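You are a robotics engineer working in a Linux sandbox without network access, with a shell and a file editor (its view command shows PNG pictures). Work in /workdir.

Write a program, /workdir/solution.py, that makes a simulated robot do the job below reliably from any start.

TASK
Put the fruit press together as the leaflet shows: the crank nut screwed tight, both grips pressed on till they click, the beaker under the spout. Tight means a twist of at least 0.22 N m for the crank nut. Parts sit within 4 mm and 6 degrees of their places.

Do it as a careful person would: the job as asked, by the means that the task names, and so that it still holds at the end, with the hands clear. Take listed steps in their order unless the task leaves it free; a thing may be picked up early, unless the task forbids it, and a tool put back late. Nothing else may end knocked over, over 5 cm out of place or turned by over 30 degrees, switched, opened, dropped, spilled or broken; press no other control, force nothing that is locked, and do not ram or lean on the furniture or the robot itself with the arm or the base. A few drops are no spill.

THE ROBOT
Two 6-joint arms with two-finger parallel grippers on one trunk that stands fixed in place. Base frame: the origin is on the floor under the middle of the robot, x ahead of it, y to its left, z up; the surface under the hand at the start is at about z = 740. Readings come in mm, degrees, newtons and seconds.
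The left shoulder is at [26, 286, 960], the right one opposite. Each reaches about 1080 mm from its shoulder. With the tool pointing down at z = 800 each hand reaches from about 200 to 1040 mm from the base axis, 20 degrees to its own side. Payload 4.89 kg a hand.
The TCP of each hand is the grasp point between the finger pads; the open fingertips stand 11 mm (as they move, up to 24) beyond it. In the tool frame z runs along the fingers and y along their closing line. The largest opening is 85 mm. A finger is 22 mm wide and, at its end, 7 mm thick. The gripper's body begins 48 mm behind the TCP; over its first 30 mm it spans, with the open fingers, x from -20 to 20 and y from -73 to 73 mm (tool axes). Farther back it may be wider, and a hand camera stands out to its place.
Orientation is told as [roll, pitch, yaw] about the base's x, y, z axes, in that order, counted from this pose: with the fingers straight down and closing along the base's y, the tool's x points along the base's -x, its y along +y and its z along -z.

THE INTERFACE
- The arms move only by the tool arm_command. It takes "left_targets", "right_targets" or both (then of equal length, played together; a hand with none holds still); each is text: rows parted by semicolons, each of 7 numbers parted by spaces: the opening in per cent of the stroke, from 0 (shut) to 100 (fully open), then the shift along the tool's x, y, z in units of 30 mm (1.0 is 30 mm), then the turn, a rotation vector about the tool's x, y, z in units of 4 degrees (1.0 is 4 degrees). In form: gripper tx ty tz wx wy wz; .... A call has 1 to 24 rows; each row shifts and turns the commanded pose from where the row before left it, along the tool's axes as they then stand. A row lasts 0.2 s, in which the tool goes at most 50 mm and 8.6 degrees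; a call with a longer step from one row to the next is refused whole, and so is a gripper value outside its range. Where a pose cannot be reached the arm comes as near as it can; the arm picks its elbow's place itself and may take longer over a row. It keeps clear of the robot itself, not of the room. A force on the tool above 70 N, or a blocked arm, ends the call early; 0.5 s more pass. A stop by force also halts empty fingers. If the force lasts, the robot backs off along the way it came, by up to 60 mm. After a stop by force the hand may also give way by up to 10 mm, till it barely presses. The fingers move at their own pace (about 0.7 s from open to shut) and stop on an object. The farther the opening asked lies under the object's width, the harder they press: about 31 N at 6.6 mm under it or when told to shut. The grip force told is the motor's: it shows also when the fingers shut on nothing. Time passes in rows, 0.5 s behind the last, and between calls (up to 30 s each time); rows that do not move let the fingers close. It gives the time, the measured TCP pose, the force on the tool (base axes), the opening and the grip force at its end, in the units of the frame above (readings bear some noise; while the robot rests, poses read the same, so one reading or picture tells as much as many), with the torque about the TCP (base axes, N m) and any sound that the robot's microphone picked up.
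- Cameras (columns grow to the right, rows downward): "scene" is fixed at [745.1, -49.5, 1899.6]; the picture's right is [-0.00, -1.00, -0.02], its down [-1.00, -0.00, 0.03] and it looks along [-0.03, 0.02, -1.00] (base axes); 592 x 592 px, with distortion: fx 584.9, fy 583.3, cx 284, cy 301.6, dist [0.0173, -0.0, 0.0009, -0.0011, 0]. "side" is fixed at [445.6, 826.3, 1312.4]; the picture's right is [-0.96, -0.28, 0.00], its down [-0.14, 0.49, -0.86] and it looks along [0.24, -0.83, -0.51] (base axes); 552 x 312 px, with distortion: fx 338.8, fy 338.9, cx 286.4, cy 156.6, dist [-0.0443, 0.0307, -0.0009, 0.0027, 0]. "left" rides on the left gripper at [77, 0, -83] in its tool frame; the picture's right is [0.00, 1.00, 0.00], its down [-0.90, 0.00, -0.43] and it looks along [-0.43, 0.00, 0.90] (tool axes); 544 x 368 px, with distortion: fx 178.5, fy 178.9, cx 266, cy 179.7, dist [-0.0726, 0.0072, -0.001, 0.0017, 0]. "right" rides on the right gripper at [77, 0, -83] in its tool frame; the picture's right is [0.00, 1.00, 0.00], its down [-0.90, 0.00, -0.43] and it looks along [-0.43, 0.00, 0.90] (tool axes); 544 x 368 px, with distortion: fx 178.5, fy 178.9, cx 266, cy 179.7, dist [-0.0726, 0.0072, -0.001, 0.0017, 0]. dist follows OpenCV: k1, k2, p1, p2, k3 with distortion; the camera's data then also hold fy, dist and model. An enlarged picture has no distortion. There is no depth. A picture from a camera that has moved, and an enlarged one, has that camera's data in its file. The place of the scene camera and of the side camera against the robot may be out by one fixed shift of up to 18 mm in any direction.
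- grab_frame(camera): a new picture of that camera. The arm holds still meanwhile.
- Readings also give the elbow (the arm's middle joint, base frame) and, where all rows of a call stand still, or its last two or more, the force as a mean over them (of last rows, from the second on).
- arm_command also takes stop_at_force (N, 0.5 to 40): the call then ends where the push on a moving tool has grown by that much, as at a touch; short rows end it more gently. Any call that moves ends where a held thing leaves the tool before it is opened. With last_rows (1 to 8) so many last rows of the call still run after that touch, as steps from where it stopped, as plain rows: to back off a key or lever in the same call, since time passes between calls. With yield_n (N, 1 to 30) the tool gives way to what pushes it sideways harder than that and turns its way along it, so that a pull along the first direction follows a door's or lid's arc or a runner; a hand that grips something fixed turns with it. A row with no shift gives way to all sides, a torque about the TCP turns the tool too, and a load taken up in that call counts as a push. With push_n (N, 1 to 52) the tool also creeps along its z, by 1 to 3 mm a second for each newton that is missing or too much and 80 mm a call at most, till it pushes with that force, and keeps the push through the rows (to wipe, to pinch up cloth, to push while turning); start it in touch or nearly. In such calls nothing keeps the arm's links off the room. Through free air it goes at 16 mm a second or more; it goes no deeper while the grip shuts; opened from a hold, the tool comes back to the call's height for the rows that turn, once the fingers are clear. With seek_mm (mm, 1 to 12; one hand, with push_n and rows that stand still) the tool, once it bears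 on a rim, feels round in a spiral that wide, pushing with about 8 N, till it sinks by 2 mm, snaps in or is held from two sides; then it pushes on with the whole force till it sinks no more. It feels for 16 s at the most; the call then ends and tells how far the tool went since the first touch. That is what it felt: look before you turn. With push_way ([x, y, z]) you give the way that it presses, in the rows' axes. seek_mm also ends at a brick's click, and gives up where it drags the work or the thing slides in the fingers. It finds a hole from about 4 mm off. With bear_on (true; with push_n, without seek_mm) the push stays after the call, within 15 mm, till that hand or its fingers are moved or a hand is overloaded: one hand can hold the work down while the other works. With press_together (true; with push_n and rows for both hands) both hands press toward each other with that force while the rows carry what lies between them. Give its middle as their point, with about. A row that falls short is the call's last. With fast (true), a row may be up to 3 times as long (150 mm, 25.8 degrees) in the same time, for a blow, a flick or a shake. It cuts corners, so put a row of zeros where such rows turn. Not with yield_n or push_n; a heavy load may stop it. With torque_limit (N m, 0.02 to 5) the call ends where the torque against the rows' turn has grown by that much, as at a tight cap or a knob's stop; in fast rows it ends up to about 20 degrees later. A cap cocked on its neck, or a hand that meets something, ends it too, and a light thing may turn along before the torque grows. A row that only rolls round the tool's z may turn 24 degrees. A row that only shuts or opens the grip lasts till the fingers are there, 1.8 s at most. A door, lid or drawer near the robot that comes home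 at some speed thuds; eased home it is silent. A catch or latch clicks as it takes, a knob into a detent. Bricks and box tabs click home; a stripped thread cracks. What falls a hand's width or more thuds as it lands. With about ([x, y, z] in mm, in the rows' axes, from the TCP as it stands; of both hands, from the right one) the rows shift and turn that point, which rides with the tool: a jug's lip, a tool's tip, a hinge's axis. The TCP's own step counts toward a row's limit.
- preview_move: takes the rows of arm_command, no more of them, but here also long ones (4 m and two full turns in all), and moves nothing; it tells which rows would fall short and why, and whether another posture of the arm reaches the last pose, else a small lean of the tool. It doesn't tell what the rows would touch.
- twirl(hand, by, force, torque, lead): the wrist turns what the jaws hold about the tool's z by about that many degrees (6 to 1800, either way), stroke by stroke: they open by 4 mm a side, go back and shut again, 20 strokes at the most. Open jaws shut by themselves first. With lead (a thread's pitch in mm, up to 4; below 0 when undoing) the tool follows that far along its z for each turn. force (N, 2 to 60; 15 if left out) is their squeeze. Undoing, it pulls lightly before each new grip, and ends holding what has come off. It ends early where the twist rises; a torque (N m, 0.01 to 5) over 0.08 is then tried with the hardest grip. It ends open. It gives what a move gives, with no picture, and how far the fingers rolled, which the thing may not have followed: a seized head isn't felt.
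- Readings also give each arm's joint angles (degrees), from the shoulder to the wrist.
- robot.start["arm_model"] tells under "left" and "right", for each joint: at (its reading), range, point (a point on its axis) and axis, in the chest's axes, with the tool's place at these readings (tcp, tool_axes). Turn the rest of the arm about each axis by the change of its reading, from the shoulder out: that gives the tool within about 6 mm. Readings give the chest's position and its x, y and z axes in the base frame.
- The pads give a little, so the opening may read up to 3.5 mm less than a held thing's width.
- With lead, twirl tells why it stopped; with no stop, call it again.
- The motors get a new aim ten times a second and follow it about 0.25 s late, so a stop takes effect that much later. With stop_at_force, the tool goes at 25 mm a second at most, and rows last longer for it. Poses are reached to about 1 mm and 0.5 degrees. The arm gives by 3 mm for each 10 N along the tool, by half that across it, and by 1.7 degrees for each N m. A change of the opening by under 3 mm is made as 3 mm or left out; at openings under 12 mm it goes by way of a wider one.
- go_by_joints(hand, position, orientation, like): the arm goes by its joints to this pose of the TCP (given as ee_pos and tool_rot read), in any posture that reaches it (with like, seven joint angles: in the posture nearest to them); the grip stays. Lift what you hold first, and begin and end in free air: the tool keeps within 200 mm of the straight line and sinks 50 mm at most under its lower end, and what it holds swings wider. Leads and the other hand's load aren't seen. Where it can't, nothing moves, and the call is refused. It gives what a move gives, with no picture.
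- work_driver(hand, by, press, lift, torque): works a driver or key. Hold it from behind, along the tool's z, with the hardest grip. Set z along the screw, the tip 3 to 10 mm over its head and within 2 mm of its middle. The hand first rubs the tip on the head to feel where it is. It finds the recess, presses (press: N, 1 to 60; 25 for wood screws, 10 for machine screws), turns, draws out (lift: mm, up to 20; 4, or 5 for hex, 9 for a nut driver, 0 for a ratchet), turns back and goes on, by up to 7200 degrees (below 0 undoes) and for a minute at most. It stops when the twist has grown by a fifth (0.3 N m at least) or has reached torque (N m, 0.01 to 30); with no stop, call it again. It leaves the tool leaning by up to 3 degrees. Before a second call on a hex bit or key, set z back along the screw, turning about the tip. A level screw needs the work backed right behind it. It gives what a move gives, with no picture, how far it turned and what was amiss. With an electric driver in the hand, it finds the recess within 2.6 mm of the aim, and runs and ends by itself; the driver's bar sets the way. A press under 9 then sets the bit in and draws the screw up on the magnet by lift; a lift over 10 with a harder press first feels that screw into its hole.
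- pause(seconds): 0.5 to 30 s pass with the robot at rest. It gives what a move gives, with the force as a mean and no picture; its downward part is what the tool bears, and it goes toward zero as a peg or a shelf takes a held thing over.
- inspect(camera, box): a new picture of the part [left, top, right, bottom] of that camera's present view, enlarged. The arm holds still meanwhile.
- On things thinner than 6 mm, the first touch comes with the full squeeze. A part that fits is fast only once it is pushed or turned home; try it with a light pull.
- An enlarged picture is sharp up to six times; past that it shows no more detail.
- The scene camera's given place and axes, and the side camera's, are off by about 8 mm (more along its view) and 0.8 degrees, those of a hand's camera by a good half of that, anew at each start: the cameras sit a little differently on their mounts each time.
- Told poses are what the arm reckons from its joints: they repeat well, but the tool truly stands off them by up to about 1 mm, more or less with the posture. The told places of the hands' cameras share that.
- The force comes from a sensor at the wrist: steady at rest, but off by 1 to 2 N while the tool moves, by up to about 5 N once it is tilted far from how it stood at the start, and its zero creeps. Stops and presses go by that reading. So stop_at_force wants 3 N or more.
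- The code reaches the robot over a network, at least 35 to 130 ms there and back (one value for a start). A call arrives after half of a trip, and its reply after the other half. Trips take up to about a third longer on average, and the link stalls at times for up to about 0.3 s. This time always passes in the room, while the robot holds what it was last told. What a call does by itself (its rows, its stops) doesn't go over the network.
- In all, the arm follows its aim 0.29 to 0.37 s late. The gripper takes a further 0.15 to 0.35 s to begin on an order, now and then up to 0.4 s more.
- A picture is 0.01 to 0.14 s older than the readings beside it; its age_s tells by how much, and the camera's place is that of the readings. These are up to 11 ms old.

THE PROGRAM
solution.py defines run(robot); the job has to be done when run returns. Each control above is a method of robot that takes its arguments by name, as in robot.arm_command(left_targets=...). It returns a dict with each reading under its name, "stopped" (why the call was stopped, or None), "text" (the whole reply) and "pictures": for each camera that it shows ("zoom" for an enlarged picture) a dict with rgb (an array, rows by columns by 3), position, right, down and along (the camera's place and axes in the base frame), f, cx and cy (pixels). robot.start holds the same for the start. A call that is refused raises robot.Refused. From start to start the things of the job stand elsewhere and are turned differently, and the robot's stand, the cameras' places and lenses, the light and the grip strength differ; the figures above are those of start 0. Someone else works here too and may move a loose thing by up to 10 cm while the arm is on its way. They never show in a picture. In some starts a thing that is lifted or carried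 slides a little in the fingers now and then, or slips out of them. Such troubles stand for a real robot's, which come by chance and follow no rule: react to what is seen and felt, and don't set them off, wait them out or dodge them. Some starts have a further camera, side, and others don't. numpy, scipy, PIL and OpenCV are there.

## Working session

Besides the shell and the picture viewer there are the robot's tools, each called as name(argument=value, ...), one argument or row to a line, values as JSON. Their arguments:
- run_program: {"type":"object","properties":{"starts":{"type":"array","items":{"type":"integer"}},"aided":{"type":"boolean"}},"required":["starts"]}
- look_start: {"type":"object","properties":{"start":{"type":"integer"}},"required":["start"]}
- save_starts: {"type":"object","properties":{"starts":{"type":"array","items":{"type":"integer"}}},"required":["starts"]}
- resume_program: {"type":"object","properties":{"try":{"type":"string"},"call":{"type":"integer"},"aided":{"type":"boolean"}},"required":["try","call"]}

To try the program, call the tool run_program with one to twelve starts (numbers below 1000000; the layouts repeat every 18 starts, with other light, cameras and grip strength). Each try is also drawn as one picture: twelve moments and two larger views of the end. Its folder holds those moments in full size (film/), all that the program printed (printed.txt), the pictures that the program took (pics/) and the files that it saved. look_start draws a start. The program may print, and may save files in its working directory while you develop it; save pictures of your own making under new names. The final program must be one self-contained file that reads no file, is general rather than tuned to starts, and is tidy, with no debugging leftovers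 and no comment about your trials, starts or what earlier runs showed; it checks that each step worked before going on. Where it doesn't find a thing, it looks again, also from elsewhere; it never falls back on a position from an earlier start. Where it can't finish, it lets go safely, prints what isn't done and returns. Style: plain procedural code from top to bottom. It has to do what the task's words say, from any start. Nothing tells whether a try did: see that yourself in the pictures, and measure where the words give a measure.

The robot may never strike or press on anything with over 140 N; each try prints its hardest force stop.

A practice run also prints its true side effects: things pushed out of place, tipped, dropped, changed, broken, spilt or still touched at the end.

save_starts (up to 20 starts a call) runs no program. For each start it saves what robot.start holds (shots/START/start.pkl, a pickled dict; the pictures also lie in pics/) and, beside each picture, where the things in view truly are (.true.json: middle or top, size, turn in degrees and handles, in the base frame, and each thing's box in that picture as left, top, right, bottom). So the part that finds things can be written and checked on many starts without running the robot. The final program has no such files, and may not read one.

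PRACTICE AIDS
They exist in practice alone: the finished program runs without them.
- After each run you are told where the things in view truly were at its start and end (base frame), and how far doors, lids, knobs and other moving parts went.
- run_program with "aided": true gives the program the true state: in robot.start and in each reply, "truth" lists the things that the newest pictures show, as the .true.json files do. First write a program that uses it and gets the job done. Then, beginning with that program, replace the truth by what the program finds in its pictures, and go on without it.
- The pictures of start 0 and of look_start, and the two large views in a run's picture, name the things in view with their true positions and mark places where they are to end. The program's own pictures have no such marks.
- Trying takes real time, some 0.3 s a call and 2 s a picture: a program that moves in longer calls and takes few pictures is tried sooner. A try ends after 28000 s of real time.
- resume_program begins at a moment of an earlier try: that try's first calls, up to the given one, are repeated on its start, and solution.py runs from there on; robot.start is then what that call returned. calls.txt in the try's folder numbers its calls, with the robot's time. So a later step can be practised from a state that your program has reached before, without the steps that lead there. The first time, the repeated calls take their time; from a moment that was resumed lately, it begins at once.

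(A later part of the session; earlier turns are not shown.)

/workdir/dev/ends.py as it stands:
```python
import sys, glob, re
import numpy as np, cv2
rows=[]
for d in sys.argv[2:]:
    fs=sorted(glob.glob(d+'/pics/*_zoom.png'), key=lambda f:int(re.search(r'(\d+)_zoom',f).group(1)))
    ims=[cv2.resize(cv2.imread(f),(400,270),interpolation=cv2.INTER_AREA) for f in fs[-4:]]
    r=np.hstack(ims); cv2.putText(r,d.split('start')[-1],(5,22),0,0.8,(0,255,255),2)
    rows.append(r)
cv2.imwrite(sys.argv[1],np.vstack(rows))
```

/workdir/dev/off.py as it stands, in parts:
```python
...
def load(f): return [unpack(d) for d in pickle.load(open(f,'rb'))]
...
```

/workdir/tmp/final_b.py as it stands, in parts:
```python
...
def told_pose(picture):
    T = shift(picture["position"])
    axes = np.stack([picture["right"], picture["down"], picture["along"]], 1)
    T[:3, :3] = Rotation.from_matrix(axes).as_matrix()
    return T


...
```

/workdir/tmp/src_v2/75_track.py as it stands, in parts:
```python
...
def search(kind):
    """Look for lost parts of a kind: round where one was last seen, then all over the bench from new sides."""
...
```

View /workdir/tmp/a.png

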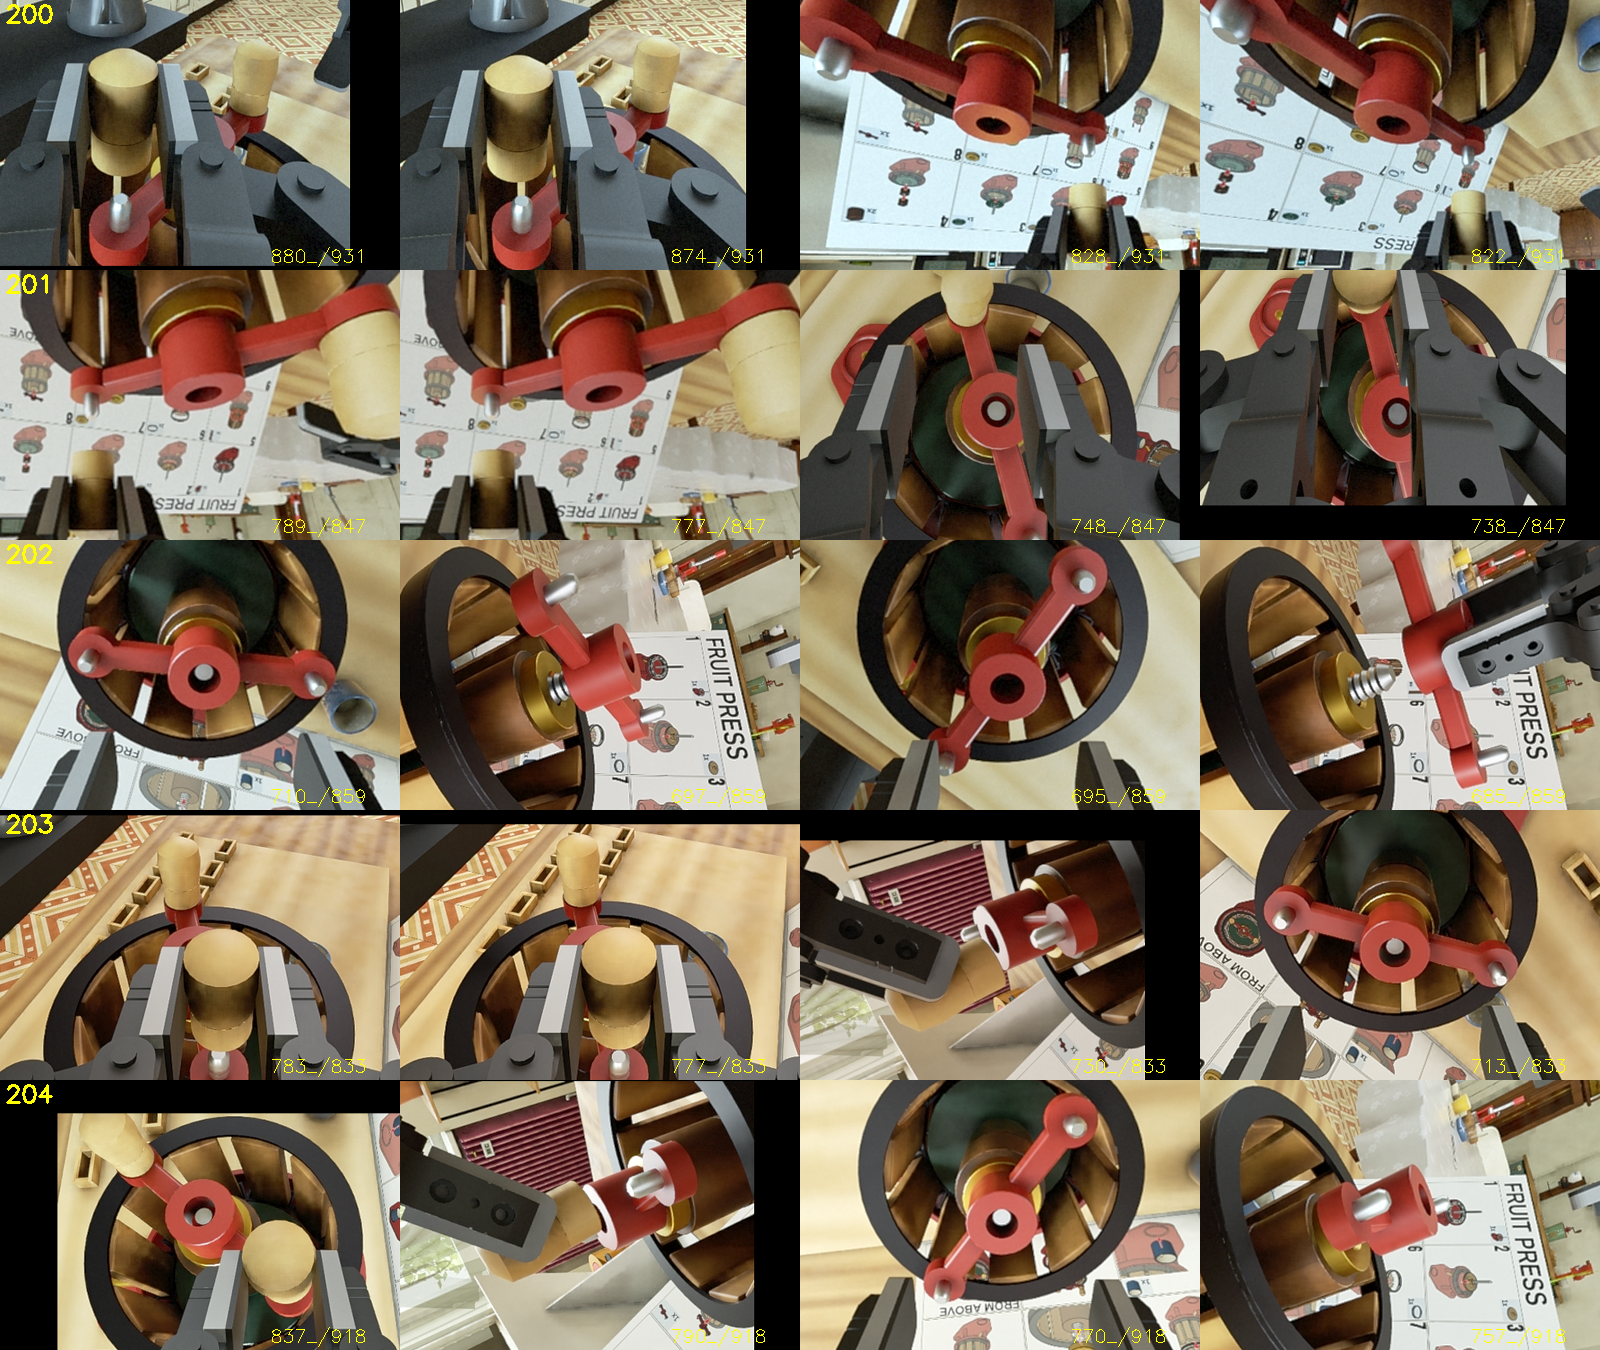

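View /workdir/tmp/b.png

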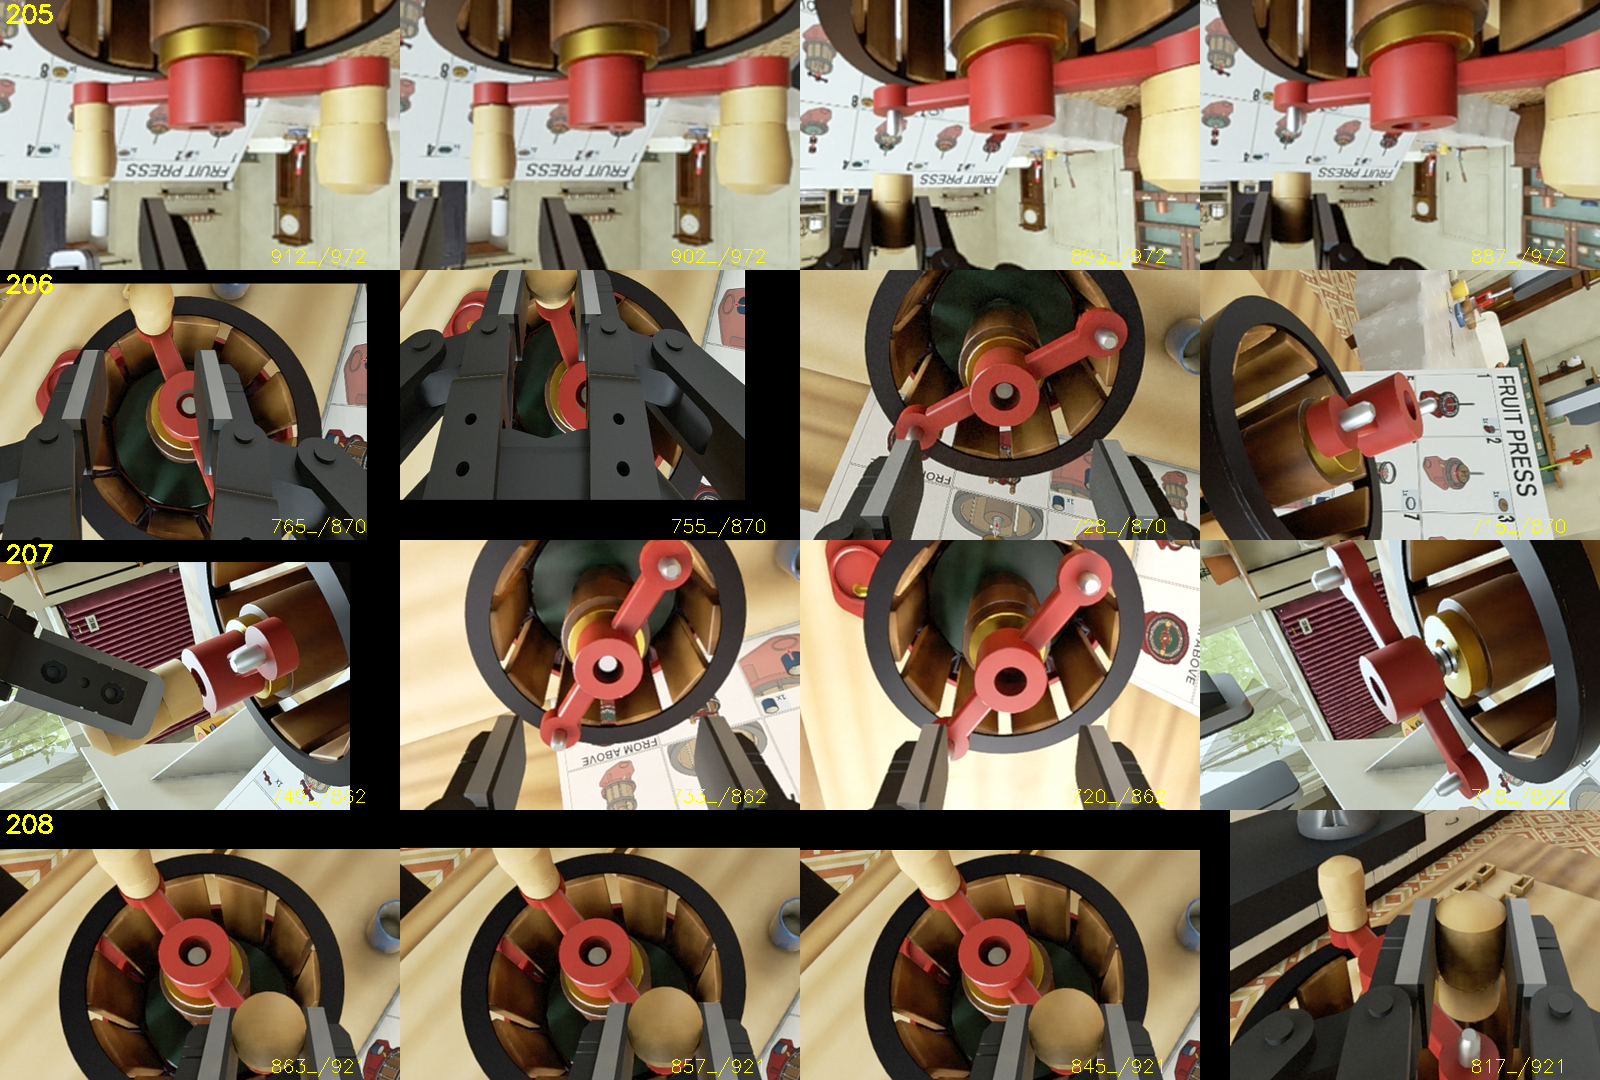

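```bash
cd /workdir && cat > dev/tops.py <<'EOF'
import sys, glob, re, json
import numpy as np, cv2
# usage: tops.py out dir:x:y ...  -> last close looks at a grip's place, and the last film frame
rows=[]
for a in sys.argv[2:]:
    d,x,y=a.split(':'); top=np.array([float(x),float(y),979.])
    fs=sorted(glob.glob(d+'/pics/*_zoom.png'), key=lambda f:int(re.search(r'(\d+)_zoom',f).group(1)))
    ang=np.radians(np.arange(0,360,3)); ring=top+52*np.c_[np.cos(ang),np.sin(ang),0*ang]
    ims=[]
    for f in fs[::-1]:
        j=json.load(open(f[:-3]+'json')); im=cv2.imread(f); h,w=im.shape[:2]
        R=np.array([j['right'],j['down'],j['along']]); p=(ring-np.array(j['position']))@R.T
        u=np.array([j['cx'],j['cy']])+j['f']*p[:,:2]/np.maximum(p[:,2:],1)
        k=np.linalg.norm(u-[w/2,h/2],axis=1).argmin()
        if p[k,2]<60 or np.linalg.norm(u[k]-[w/2,h/2])>45 or (h/2)/j['f']*p[k,2]>75: continue
        o=cv2.resize(im,(400,270),interpolation=cv2.INTER_AREA); o=(255*(o/255.)**0.8).astype(np.uint8)
        cv2.putText(o,f.split('/')[-1][:3]+'/'+fs[-1].split('/')[-1][:3],(290,262),0,0.6,(0,255,255),1); ims.append(o)
        if len(ims)==2: break
    last=cv2.imread(sorted(glob.glob(d+'/film/*.png'))[-1])
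    hsv=cv2.cvtColor(last,cv2.COLOR_BGR2HSV).astype(int)
    red=(((hsv[...,0]<5)|(hsv[...,0]>172))&(hsv[...,1]>150)&(hsv[...,2]>50)&(hsv[...,2]<200)).astype(np.float32)
    m=cv2.GaussianBlur(red,(0,0),18); H,W=m.shape; m*=np.exp(-((np.indices(m.shape)-np.array([H/2,W/2])[:,None,None])**2).sum(0)/2/200**2)
    cy,cx=np.unravel_index(m.argmax(),m.shape); s=1.9
    ims.append(cv2.warpAffine(last,np.array([[s,0,200-s*cx],[0,s,160-s*cy]]),(400,270),flags=cv2.INTER_CUBIC))
    r=np.hstack(ims+[np.zeros((270,400,3),np.uint8)]*(3-len(ims))); cv2.putText(r,d.split('start')[-1],(5,22),0,0.8,(0,255,255),2)
    rows.append(r)
cv2.imwrite(sys.argv[1],np.vstack(rows))
EOF
R=runs/029_start; python dev/tops.py tmp/a.png ${R}200:450:30 ${R}201:750:30 ${R}202:750:130 ${R}203:500:80 ${R}204:800:80; python dev/tops.py tmp/b.png ${R}205:800:80 ${R}206:750:130 ${R}207:450:30 ${R}208:550:80
```

```text
(no output)
```

View /workdir/tmp/a.png

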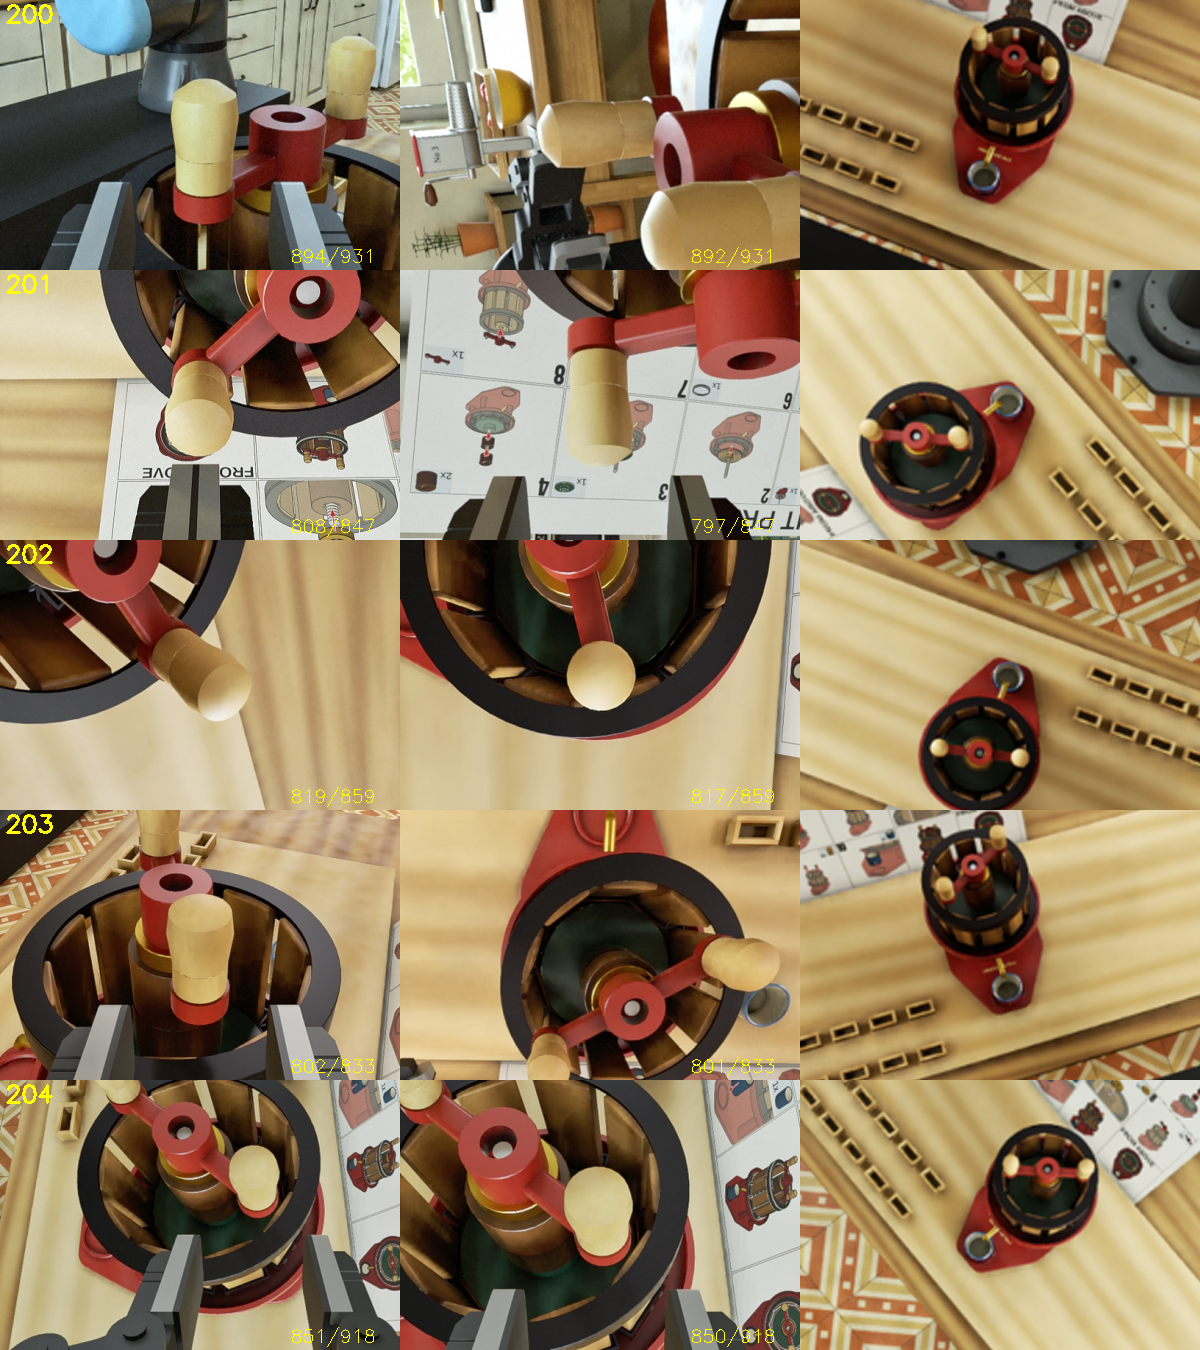

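View /workdir/tmp/b.png

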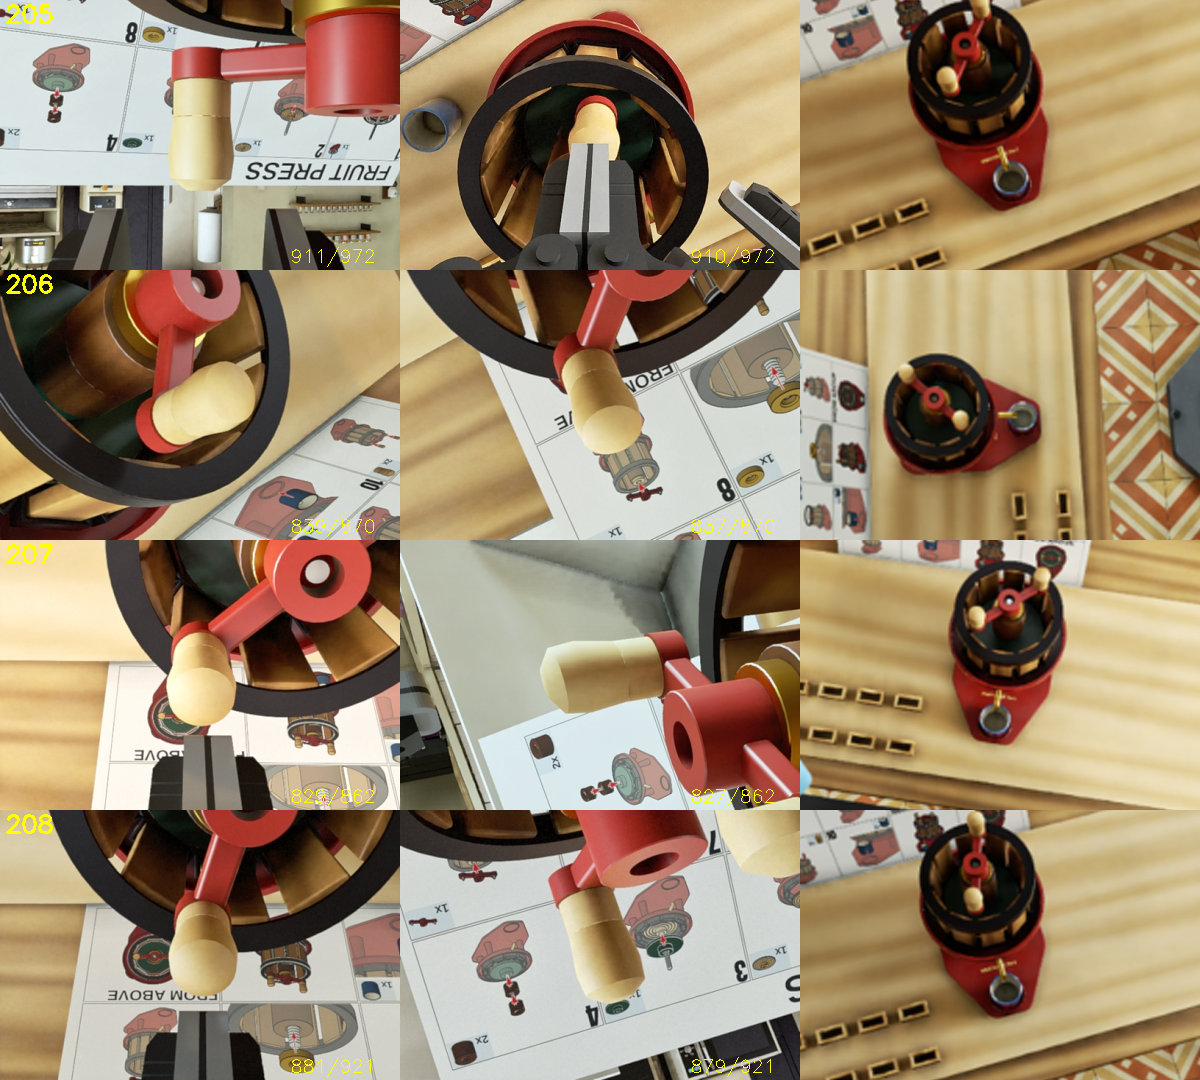

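run_program(
  starts=[209,210,211,212,213,214,215,216,217],
  aided=false,
)

```text
start 209: the program ran to its end; ended at 1633 s after 812 calls; force stops 0; side effects: none; picture: runs/030_start209/film.png
truly, at the start (base frame, mm): drain disc middle [571.0, -123.0, 762.0], turned 98.0 degrees; pressing plate middle [580.0, -297.0, 765.0], turned -70.0 degrees; packing block middle [403.0, -117.0, 770.0], turned 161.0 degrees; packing block middle [438.0, -238.0, 770.0], turned 113.0 degrees; thrust washer middle [317.0, -311.0, 757.0], turned 142.0 degrees; oak stave middle [351.0, 486.0, 757.0], turned 179.0 degrees; oak stave middle [365.0, 381.0, 768.0], turned -90.0 degrees; oak stave middle [308.0, 346.0, 807.0], turned -90.0 degrees; oak stave middle [356.0, 265.0, 771.0], turned -165.0 degrees; oak stave middle [283.0, 158.0, 757.0], turned 65.0 degrees; oak stave middle [367.0, 428.0, 773.0], turned -90.0 degrees; oak stave middle [322.0, 312.0, 773.0], turned -29.0 degrees; oak stave middle [349.0, 214.0, 757.0], turned -160.0 degrees; oak stave middle [461.0, 253.0, 757.0], turned -57.0 degrees; oak stave middle [407.0, -48.0, 757.0], turned 107.0 degrees; iron hoop middle [525.0, 410.0, 761.0], turned -90.0 degrees
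truly, at the end (base frame, mm): drain disc middle [501.0, 80.0, 828.0], turned 69.0 degrees; pressing plate middle [500.0, 80.0, 851.0], turned 3.0 degrees; packing block middle [500.0, 80.0, 918.0], turned -137.0 degrees; packing block middle [500.0, 80.0, 882.0], turned -175.0 degrees; thrust washer middle [499.0, 79.0, 941.0], turned -152.0 degrees; oak stave middle [447.0, 118.0, 873.0], turned -126.0 degrees; oak stave middle [520.0, 17.0, 873.0], turned 18.0 degrees; oak stave middle [565.0, 80.0, 873.0], turned 89.0 degrees; oak stave middle [520.0, 142.0, 873.0], turned -19.0 degrees; oak stave middle [479.0, 18.0, 873.0], turned -18.0 degrees; oak stave middle [552.0, 41.0, 873.0], turned -126.0 degrees; oak stave middle [553.0, 117.0, 873.0], turned -55.0 degrees; oak stave middle [435.0, 80.0, 873.0], turned 90.0 degrees; oak stave middle [480.0, 142.0, 873.0], turned -162.0 degrees; oak stave middle [448.0, 41.0, 873.0], turned 127.0 degrees; iron hoop middle [500.0, 81.0, 921.0], turned 179.0 degrees

start 210: the program ran to its end; ended at 1500 s after 766 calls; force stops 0; side effects: none; picture: runs/030_start210/film.png
truly, at the start (base frame, mm): drain disc middle [595.0, -170.0, 762.0], turned -90.0 degrees; pressing plate middle [654.0, -329.0, 765.0], turned -10.0 degrees; packing block middle [497.0, -195.0, 770.0], turned 17.0 degrees; packing block middle [529.0, -276.0, 770.0], turned -179.0 degrees; thrust washer middle [517.0, -390.0, 757.0], turned 66.0 degrees; oak stave middle [397.0, 368.0, 757.0], turned -5.0 degrees; oak stave middle [509.0, 228.0, 757.0], turned -78.0 degrees; oak stave middle [540.0, 197.0, 807.0], turned 73.0 degrees; oak stave middle [574.0, 222.0, 774.0], turned 162.0 degrees; oak stave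 middle [373.0, -144.0, 757.0], turned -72.0 degrees; oak stave middle [408.0, 451.0, 807.0], turned 68.0 degrees; oak stave middle [454.0, 116.0, 761.0], turned 171.0 degrees; oak stave middle [570.0, 149.0, 757.0], turned 88.0 degrees; oak stave middle [394.0, 283.0, 807.0], turned 22.0 degrees; oak stave middle [350.0, -73.0, 757.0], turned 8.0 degrees; iron hoop middle [575.0, 360.0, 761.0], turned -90.0 degrees
truly, at the end (base frame, mm): drain disc middle [551.0, 30.0, 828.0], turned -90.0 degrees; pressing plate middle [551.0, 29.0, 851.0], turned 73.0 degrees; packing block middle [551.0, 30.0, 882.0], turned 87.0 degrees; packing block middle [550.0, 30.0, 918.0], turned -85.0 degrees; thrust washer middle [550.0, 29.0, 941.0], turned 165.0 degrees; oak stave middle [485.0, 30.0, 873.0], turned 90.0 degrees; oak stave middle [531.0, 91.0, 873.0], turned -162.0 degrees; oak stave middle [615.0, 30.0, 873.0], turned -90.0 degrees; oak stave middle [530.0, -33.0, 873.0], turned 162.0 degrees; oak stave middle [570.0, 91.0, 873.0], turned 162.0 degrees; oak stave middle [602.0, -9.0, 873.0], turned 54.0 degrees; oak stave middle [497.0, -8.0, 873.0], turned -54.0 degrees; oak stave middle [498.0, 68.0, 873.0], turned -126.0 degrees; oak stave middle [603.0, 67.0, 873.0], turned -54.0 degrees; oak stave middle [569.0, -32.0, 873.0], turned -162.0 degrees; iron hoop middle [549.0, 30.0, 921.0], turned -88.0 degrees

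start 211: the program ran to its end; ended at 1611 s after 839 calls; force stops 0; side effects: none; picture: runs/030_start211/film.png
truly, at the start (base frame, mm): drain disc middle [814.0, -116.0, 762.0], turned -121.0 degrees; pressing plate middle [745.0, -270.0, 765.0], turned -90.0 degrees; packing block middle [596.0, -68.0, 770.0], turned 7.0 degrees; packing block middle [596.0, -213.0, 770.0], turned -52.0 degrees; thrust washer middle [625.0, -290.0, 757.0], turned -90.0 degrees; oak stave middle [549.0, 463.0, 757.0], turned 175.0 degrees; oak stave middle [550.0, 384.0, 807.0], turned -151.0 degrees; oak stave middle [534.0, 183.0, 764.0], turned 166.0 degrees; oak stave middle [504.0, 284.0, 807.0], turned -90.0 degrees; oak stave middle [749.0, 276.0, 757.0], turned 122.0 degrees; oak stave middle [477.0, 348.0, 757.0], turned 174.0 degrees; oak stave middle [770.0, 219.0, 757.0], turned 122.0 degrees; oak stave middle [530.0, 289.0, 804.0], turned -93.0 degrees; oak stave middle [509.0, 110.0, 757.0], turned 163.0 degrees; oak stave middle [484.0, -44.0, 757.0], turned 129.0 degrees; iron hoop middle [707.0, 405.0, 761.0], turned 88.0 degrees
truly, at the end (base frame, mm): drain disc middle [700.0, 81.0, 828.0], turned -80.0 degrees; pressing plate middle [700.0, 80.0, 851.0], turned -20.0 degrees; packing block middle [700.0, 80.0, 882.0], turned 64.0 degrees; packing block middle [700.0, 80.0, 918.0], turned 9.0 degrees; thrust washer middle [700.0, 80.0, 941.0], turned -3.0 degrees; oak stave middle [647.0, 119.0, 873.0], turned -126.0 degrees; oak stave middle [752.0, 118.0, 873.0], turned 126.0 degrees; oak stave middle [719.0, 18.0, 873.0], turned 18.0 degrees; oak stave middle [753.0, 41.0, 873.0], turned -126.0 degrees; oak stave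 middle [721.0, 142.0, 873.0], turned -18.0 degrees; oak stave middle [635.0, 80.0, 873.0], turned 90.0 degrees; oak stave middle [679.0, 142.0, 873.0], turned -162.0 degrees; oak stave middle [765.0, 80.0, 873.0], turned -90.0 degrees; oak stave middle [647.0, 42.0, 873.0], turned 126.0 degrees; oak stave middle [680.0, 18.0, 873.0], turned -18.0 degrees; iron hoop middle [700.0, 79.0, 921.0], turned 46.0 degrees

start 212: the program ran to its end; ended at 1840 s after 880 calls; force stops 0; side effects: none; picture: runs/030_start212/film.png
truly, at the start (base frame, mm): drain disc middle [543.0, -189.0, 762.0], turned 27.0 degrees; pressing plate middle [479.0, -340.0, 765.0], turned 100.0 degrees; packing block middle [340.0, -179.0, 770.0], turned 68.0 degrees; packing block middle [343.0, -250.0, 770.0], turned -89.0 degrees; thrust washer middle [329.0, -331.0, 757.0], turned 179.0 degrees; oak stave middle [369.0, 369.0, 757.0], turned -16.0 degrees; oak stave middle [413.0, 174.0, 757.0], turned 123.0 degrees; oak stave middle [231.0, -25.0, 757.0], turned 140.0 degrees; oak stave middle [232.0, 77.0, 757.0], turned 58.0 degrees; oak stave middle [410.0, -94.0, 757.0], turned -106.0 degrees; oak stave middle [292.0, 435.0, 757.0], turned -7.0 degrees; oak stave middle [286.0, 314.0, 807.0], turned 55.0 degrees; oak stave middle [551.0, 223.0, 757.0], turned 7.0 degrees; oak stave middle [236.0, 119.0, 757.0], turned -117.0 degrees; oak stave middle [439.0, 236.0, 757.0], turned 109.0 degrees; iron hoop middle [475.0, 360.0, 761.0], turned -90.0 degrees
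truly, at the end (base frame, mm): drain disc middle [451.0, 30.0, 828.0], turned 6.0 degrees; pressing plate middle [450.0, 30.0, 851.0], turned 176.0 degrees; packing block middle [450.0, 30.0, 882.0], turned 115.0 degrees; packing block middle [450.0, 30.0, 918.0], turned -4.0 degrees; thrust washer middle [450.0, 30.0, 941.0], turned -120.0 degrees; oak stave middle [385.0, 30.0, 873.0], turned 90.0 degrees; oak stave middle [471.0, 92.0, 873.0], turned 163.0 degrees; oak stave middle [503.0, -9.0, 873.0], turned 54.0 degrees; oak stave middle [397.0, -9.0, 873.0], turned -54.0 degrees; oak stave middle [431.0, 91.0, 873.0], turned 18.0 degrees; oak stave middle [469.0, -32.0, 873.0], turned 18.0 degrees; oak stave middle [515.0, 29.0, 873.0], turned -90.0 degrees; oak stave middle [430.0, -32.0, 873.0], turned -18.0 degrees; oak stave middle [398.0, 68.0, 873.0], turned -126.0 degrees; oak stave middle [502.0, 68.0, 873.0], turned -54.0 degrees; iron hoop middle [451.0, 29.0, 921.0], turned -85.0 degrees

start 213: the program ran to its end; ended at 1558 s after 787 calls; force stops 0; side effects: none; picture: runs/030_start213/film.png
truly, at the start (base frame, mm): drain disc middle [495.0, -120.0, 762.0], turned -90.0 degrees; pressing plate middle [544.0, -273.0, 765.0], turned 30.0 degrees; packing block middle [379.0, -65.0, 770.0], turned -114.0 degrees; packing block middle [354.0, -179.0, 770.0], turned 159.0 degrees; thrust washer middle [325.0, -325.0, 757.0], turned 82.0 degrees; oak stave middle [280.0, 405.0, 770.0], turned -23.0 degrees; oak stave middle [317.0, 306.0, 772.0], turned 37.0 degrees; oak stave middle [367.0, 376.0, 807.0], turned -160.0 degrees; oak stave middle [237.0, 172.0, 757.0], turned 78.0 degrees; oak stave middle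 [439.0, 244.0, 757.0], turned -121.0 degrees; oak stave middle [238.0, 520.0, 755.0], turned -31.0 degrees; oak stave middle [332.0, 408.0, 807.0], turned -90.0 degrees; oak stave middle [459.0, 300.0, 757.0], turned 74.0 degrees; oak stave middle [369.0, 251.0, 757.0], turned 12.0 degrees; oak stave middle [316.0, 245.0, 807.0], turned 53.0 degrees; iron hoop middle [475.0, 410.0, 761.0], turned -90.0 degrees
truly, at the end (base frame, mm): drain disc middle [450.0, 80.0, 828.0], turned -106.0 degrees; pressing plate middle [450.0, 81.0, 851.0], turned 105.0 degrees; packing block middle [450.0, 80.0, 918.0], turned -79.0 degrees; packing block middle [450.0, 80.0, 882.0], turned -152.0 degrees; thrust washer middle [450.0, 80.0, 941.0], turned 146.0 degrees; oak stave middle [470.0, 142.0, 873.0], turned 162.0 degrees; oak stave middle [470.0, 18.0, 873.0], turned -162.0 degrees; oak stave middle [515.0, 79.0, 873.0], turned 90.0 degrees; oak stave middle [431.0, 142.0, 873.0], turned 18.0 degrees; oak stave middle [430.0, 18.0, 873.0], turned 162.0 degrees; oak stave middle [397.0, 118.0, 873.0], turned -126.0 degrees; oak stave middle [503.0, 119.0, 873.0], turned 126.0 degrees; oak stave middle [397.0, 42.0, 873.0], turned -54.0 degrees; oak stave middle [385.0, 80.0, 873.0], turned -90.0 degrees; oak stave middle [503.0, 42.0, 873.0], turned 54.0 degrees; iron hoop middle [450.0, 80.0, 921.0], turned -117.0 degrees

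start 214: the program ran to its end; ended at 1807 s after 961 calls; force stops 0; side effects: none; picture: runs/030_start214/film.png
truly, at the start (base frame, mm): drain disc middle [521.0, -84.0, 762.0], turned 94.0 degrees; pressing plate middle [569.0, -286.0, 765.0], turned -170.0 degrees; packing block middle [395.0, -130.0, 770.0], turned 51.0 degrees; packing block middle [412.0, -213.0, 770.0], turned 127.0 degrees; thrust washer middle [432.0, -340.0, 757.0], turned 19.0 degrees; oak stave middle [409.0, 452.0, 807.0], turned 10.0 degrees; oak stave middle [328.0, 310.0, 807.0], turned 172.0 degrees; oak stave middle [409.0, 407.0, 807.0], turned 60.0 degrees; oak stave middle [478.0, 236.0, 807.0], turned 57.0 degrees; oak stave middle [291.0, 132.0, 757.0], turned 168.0 degrees; oak stave middle [312.0, 521.0, 752.0], turned -89.0 degrees; oak stave middle [550.0, 198.0, 757.0], turned -99.0 degrees; oak stave middle [470.0, 298.0, 757.0], turned -119.0 degrees; oak stave middle [574.0, 278.0, 765.0], turned -169.0 degrees; oak stave middle [428.0, 212.0, 757.0], turned -40.0 degrees; iron hoop middle [525.0, 410.0, 761.0], turned -90.0 degrees
truly, at the end (base frame, mm): drain disc middle [500.0, 80.0, 828.0], turned 53.0 degrees; pressing plate middle [500.0, 80.0, 851.0], turned -100.0 degrees; packing block middle [501.0, 80.0, 882.0], turned 101.0 degrees; packing block middle [501.0, 80.0, 918.0], turned -176.0 degrees; thrust washer middle [500.0, 80.0, 941.0], turned 108.0 degrees; oak stave middle [521.0, 18.0, 873.0], turned 18.0 degrees; oak stave middle [553.0, 118.0, 873.0], turned 126.0 degrees; oak stave middle [553.0, 41.0, 873.0], turned 54.0 degrees; oak stave middle [566.0, 79.0, 873.0], turned -90.0 degrees; oak stave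 middle [481.0, 142.0, 873.0], turned -162.0 degrees; oak stave middle [448.0, 118.0, 873.0], turned 54.0 degrees; oak stave middle [447.0, 41.0, 873.0], turned -54.0 degrees; oak stave middle [521.0, 142.0, 873.0], turned 162.0 degrees; oak stave middle [435.0, 79.0, 873.0], turned -90.0 degrees; oak stave middle [480.0, 18.0, 873.0], turned -18.0 degrees; iron hoop middle [500.0, 79.0, 921.0], turned -146.0 degrees

start 215: the program ran to its end; ended at 1586 s after 819 calls; force stops 0; side effects: none; picture: runs/030_start215/film.png
truly, at the start (base frame, mm): drain disc middle [476.0, -191.0, 762.0], turned 0.0 degrees; pressing plate middle [695.0, -320.0, 765.0], turned -90.0 degrees; packing block middle [577.0, -178.0, 770.0], turned 4.0 degrees; packing block middle [649.0, -152.0, 770.0], turned 72.0 degrees; thrust washer middle [575.0, -340.0, 757.0], turned -90.0 degrees; oak stave middle [571.0, 464.0, 756.0], turned 37.0 degrees; oak stave middle [524.0, 190.0, 773.0], turned 132.0 degrees; oak stave middle [589.0, 121.0, 804.0], turned 25.0 degrees; oak stave middle [444.0, 28.0, 775.0], turned 143.0 degrees; oak stave middle [564.0, 256.0, 807.0], turned 14.0 degrees; oak stave middle [427.0, 470.0, 795.0], turned 31.0 degrees; oak stave middle [604.0, 183.0, 757.0], turned 118.0 degrees; oak stave middle [489.0, 298.0, 807.0], turned -103.0 degrees; oak stave middle [559.0, 351.0, 757.0], turned 179.0 degrees; oak stave middle [736.0, 182.0, 757.0], turned 158.0 degrees; iron hoop middle [675.0, 360.0, 761.0], turned -90.0 degrees
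truly, at the end (base frame, mm): drain disc middle [650.0, 31.0, 828.0], turned 6.0 degrees; pressing plate middle [650.0, 31.0, 851.0], turned -14.0 degrees; packing block middle [650.0, 30.0, 918.0], turned 63.0 degrees; packing block middle [650.0, 30.0, 882.0], turned 135.0 degrees; thrust washer middle [650.0, 29.0, 941.0], turned -65.0 degrees; oak stave middle [597.0, 69.0, 873.0], turned -126.0 degrees; oak stave middle [671.0, -32.0, 873.0], turned -162.0 degrees; oak stave middle [630.0, 91.0, 873.0], turned 18.0 degrees; oak stave middle [669.0, 91.0, 873.0], turned 162.0 degrees; oak stave middle [703.0, 68.0, 873.0], turned -54.0 degrees; oak stave middle [703.0, -8.0, 873.0], turned 54.0 degrees; oak stave middle [630.0, -32.0, 873.0], turned -18.0 degrees; oak stave middle [715.0, 29.0, 873.0], turned 90.0 degrees; oak stave middle [585.0, 30.0, 873.0], turned -90.0 degrees; oak stave middle [598.0, -8.0, 873.0], turned -54.0 degrees; iron hoop middle [650.0, 30.0, 921.0], turned -117.0 degrees

start 216: the program ran to its end; ended at 1682 s after 817 calls; force stops 0; side effects: none; picture: runs/030_start216/film.png
truly, at the start (base frame, mm): drain disc middle [845.0, -220.0, 762.0], turned -90.0 degrees; pressing plate middle [845.0, -370.0, 765.0], turned -90.0 degrees; packing block middle [695.0, -167.0, 770.0], turned -46.0 degrees; packing block middle [725.0, -300.0, 770.0], turned -90.0 degrees; thrust washer middle [635.0, -356.0, 757.0], turned -130.0 degrees; oak stave middle [633.0, 356.0, 807.0], turned -125.0 degrees; oak stave middle [664.0, 37.0, 763.0], turned 162.0 degrees; oak stave middle [648.0, 247.0, 757.0], turned -8.0 degrees; oak stave middle [735.0, 133.0, 757.0], turned 169.0 degrees; oak stave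 middle [793.0, 99.0, 767.0], turned 173.0 degrees; oak stave middle [710.0, 376.0, 757.0], turned 4.0 degrees; oak stave middle [682.0, 308.0, 807.0], turned -90.0 degrees; oak stave middle [632.0, 308.0, 807.0], turned -111.0 degrees; oak stave middle [891.0, 125.0, 757.0], turned -178.0 degrees; oak stave middle [870.0, 106.0, 766.0], turned -174.0 degrees; iron hoop middle [796.0, 266.0, 761.0], turned -83.0 degrees
truly, at the end (base frame, mm): drain disc middle [800.0, -20.0, 828.0], turned -125.0 degrees; pressing plate middle [800.0, -21.0, 851.0], turned -23.0 degrees; packing block middle [799.0, -20.0, 882.0], turned -16.0 degrees; packing block middle [800.0, -20.0, 918.0], turned -77.0 degrees; thrust washer middle [800.0, -21.0, 941.0], turned -43.0 degrees; oak stave middle [852.0, -59.0, 873.0], turned 54.0 degrees; oak stave middle [780.0, 42.0, 873.0], turned -161.0 degrees; oak stave middle [735.0, -20.0, 873.0], turned -90.0 degrees; oak stave middle [779.0, -83.0, 873.0], turned 162.0 degrees; oak stave middle [820.0, 42.0, 873.0], turned -18.0 degrees; oak stave middle [748.0, -58.0, 873.0], turned -54.0 degrees; oak stave middle [865.0, -20.0, 873.0], turned -90.0 degrees; oak stave middle [852.0, 18.0, 873.0], turned -54.0 degrees; oak stave middle [748.0, 18.0, 873.0], turned -126.0 degrees; oak stave middle [820.0, -81.0, 873.0], turned -162.0 degrees; iron hoop middle [799.0, -21.0, 921.0], turned -110.0 degrees

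start 217: the program ran to its end; ended at 1565 s after 831 calls; force stops 0; side effects: none; picture: runs/030_start217/film.png
truly, at the start (base frame, mm): drain disc middle [745.0, -120.0, 762.0], turned -90.0 degrees; pressing plate middle [779.0, -285.0, 765.0], turned -16.0 degrees; packing block middle [638.0, -57.0, 770.0], turned 86.0 degrees; packing block middle [616.0, -138.0, 770.0], turned 137.0 degrees; thrust washer middle [585.0, -329.0, 757.0], turned 105.0 degrees; oak stave middle [567.0, 518.0, 753.0], turned -89.0 degrees; oak stave middle [506.0, 348.0, 779.0], turned -90.0 degrees; oak stave middle [609.0, 261.0, 807.0], turned -18.0 degrees; oak stave middle [595.0, 233.0, 807.0], turned -90.0 degrees; oak stave middle [619.0, 328.0, 774.0], turned 102.0 degrees; oak stave middle [608.0, 436.0, 807.0], turned -141.0 degrees; oak stave middle [549.0, 355.0, 776.0], turned -12.0 degrees; oak stave middle [574.0, 306.0, 773.0], turned -78.0 degrees; oak stave middle [493.0, -2.0, 757.0], turned -137.0 degrees; oak stave middle [506.0, 46.0, 757.0], turned -134.0 degrees; iron hoop middle [725.0, 410.0, 761.0], turned -90.0 degrees
truly, at the end (base frame, mm): drain disc middle [700.0, 80.0, 828.0], turned -129.0 degrees; pressing plate middle [700.0, 80.0, 851.0], turned 49.0 degrees; packing block middle [701.0, 80.0, 918.0], turned 148.0 degrees; packing block middle [699.0, 79.0, 882.0], turned 100.0 degrees; thrust washer middle [700.0, 79.0, 941.0], turned -166.0 degrees; oak stave middle [636.0, 80.0, 873.0], turned -90.0 degrees; oak stave middle [680.0, 142.0, 873.0], turned -162.0 degrees; oak stave middle [764.0, 79.0, 873.0], turned 90.0 degrees; oak stave middle [752.0, 118.0, 873.0], turned -54.0 degrees; oak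 stave middle [720.0, 18.0, 873.0], turned -162.0 degrees; oak stave middle [753.0, 42.0, 873.0], turned -126.0 degrees; oak stave middle [720.0, 142.0, 873.0], turned 162.0 degrees; oak stave middle [680.0, 18.0, 873.0], turned -18.0 degrees; oak stave middle [647.0, 41.0, 873.0], turned 126.0 degrees; oak stave middle [647.0, 117.0, 873.0], turned 54.0 degrees; iron hoop middle [701.0, 79.0, 921.0], turned -100.0 degrees
```

```bash
cd /workdir; cmp solution.py tmp/final_b.py && cmp solution.py runs/030_start217/solution.py && echo same; wc -c runs/030_start*/printed.txt runs/029_start*/printed.txt | tail -20; R=runs/030_start; python dev/tops.py tmp/a.png ${R}209:500:80 ${R}210:550:30 ${R}211:700:80 ${R}212:450:30 ${R}213:450:80; python dev/tops.py tmp/b.png ${R}214:500:80 ${R}215:650:30 ${R}216:800:-20 ${R}217:700:80; python dev/ends.py tmp/c.png runs/030_start2*; python -c "
import cv2; im=cv2.imread('tmp/c.png'); import numpy as np
rows=[im[270*k:270*k+270] for k in range(9)]
t=[np.hstack([r[:,:400],r[:,800:1200]]) for r in rows]+[np.zeros((270,800,3),np.uint8)]
cv2.imwrite('tmp/c.png',np.vstack([np.hstack(t[k:k+2]) for k in range(0,10,2)]))"
```

```text
same
0 runs/030_start209/printed.txt
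0 runs/030_start210/printed.txt
0 runs/030_start211/printed.txt
0 runs/030_start212/printed.txt
0 runs/030_start213/printed.txt
0 runs/030_start214/printed.txt
0 runs/030_start215/printed.txt
0 runs/030_start216/printed.txt
0 runs/030_start217/printed.txt
0 runs/029_start200/printed.txt
0 runs/029_start201/printed.txt
0 runs/029_start202/printed.txt
0 runs/029_start203/printed.txt
0 runs/029_start204/printed.txt
0 runs/029_start205/printed.txt
0 runs/029_start206/printed.txt
0 runs/029_start207/printed.txt
0 runs/029_start208/printed.txt
0 total
```

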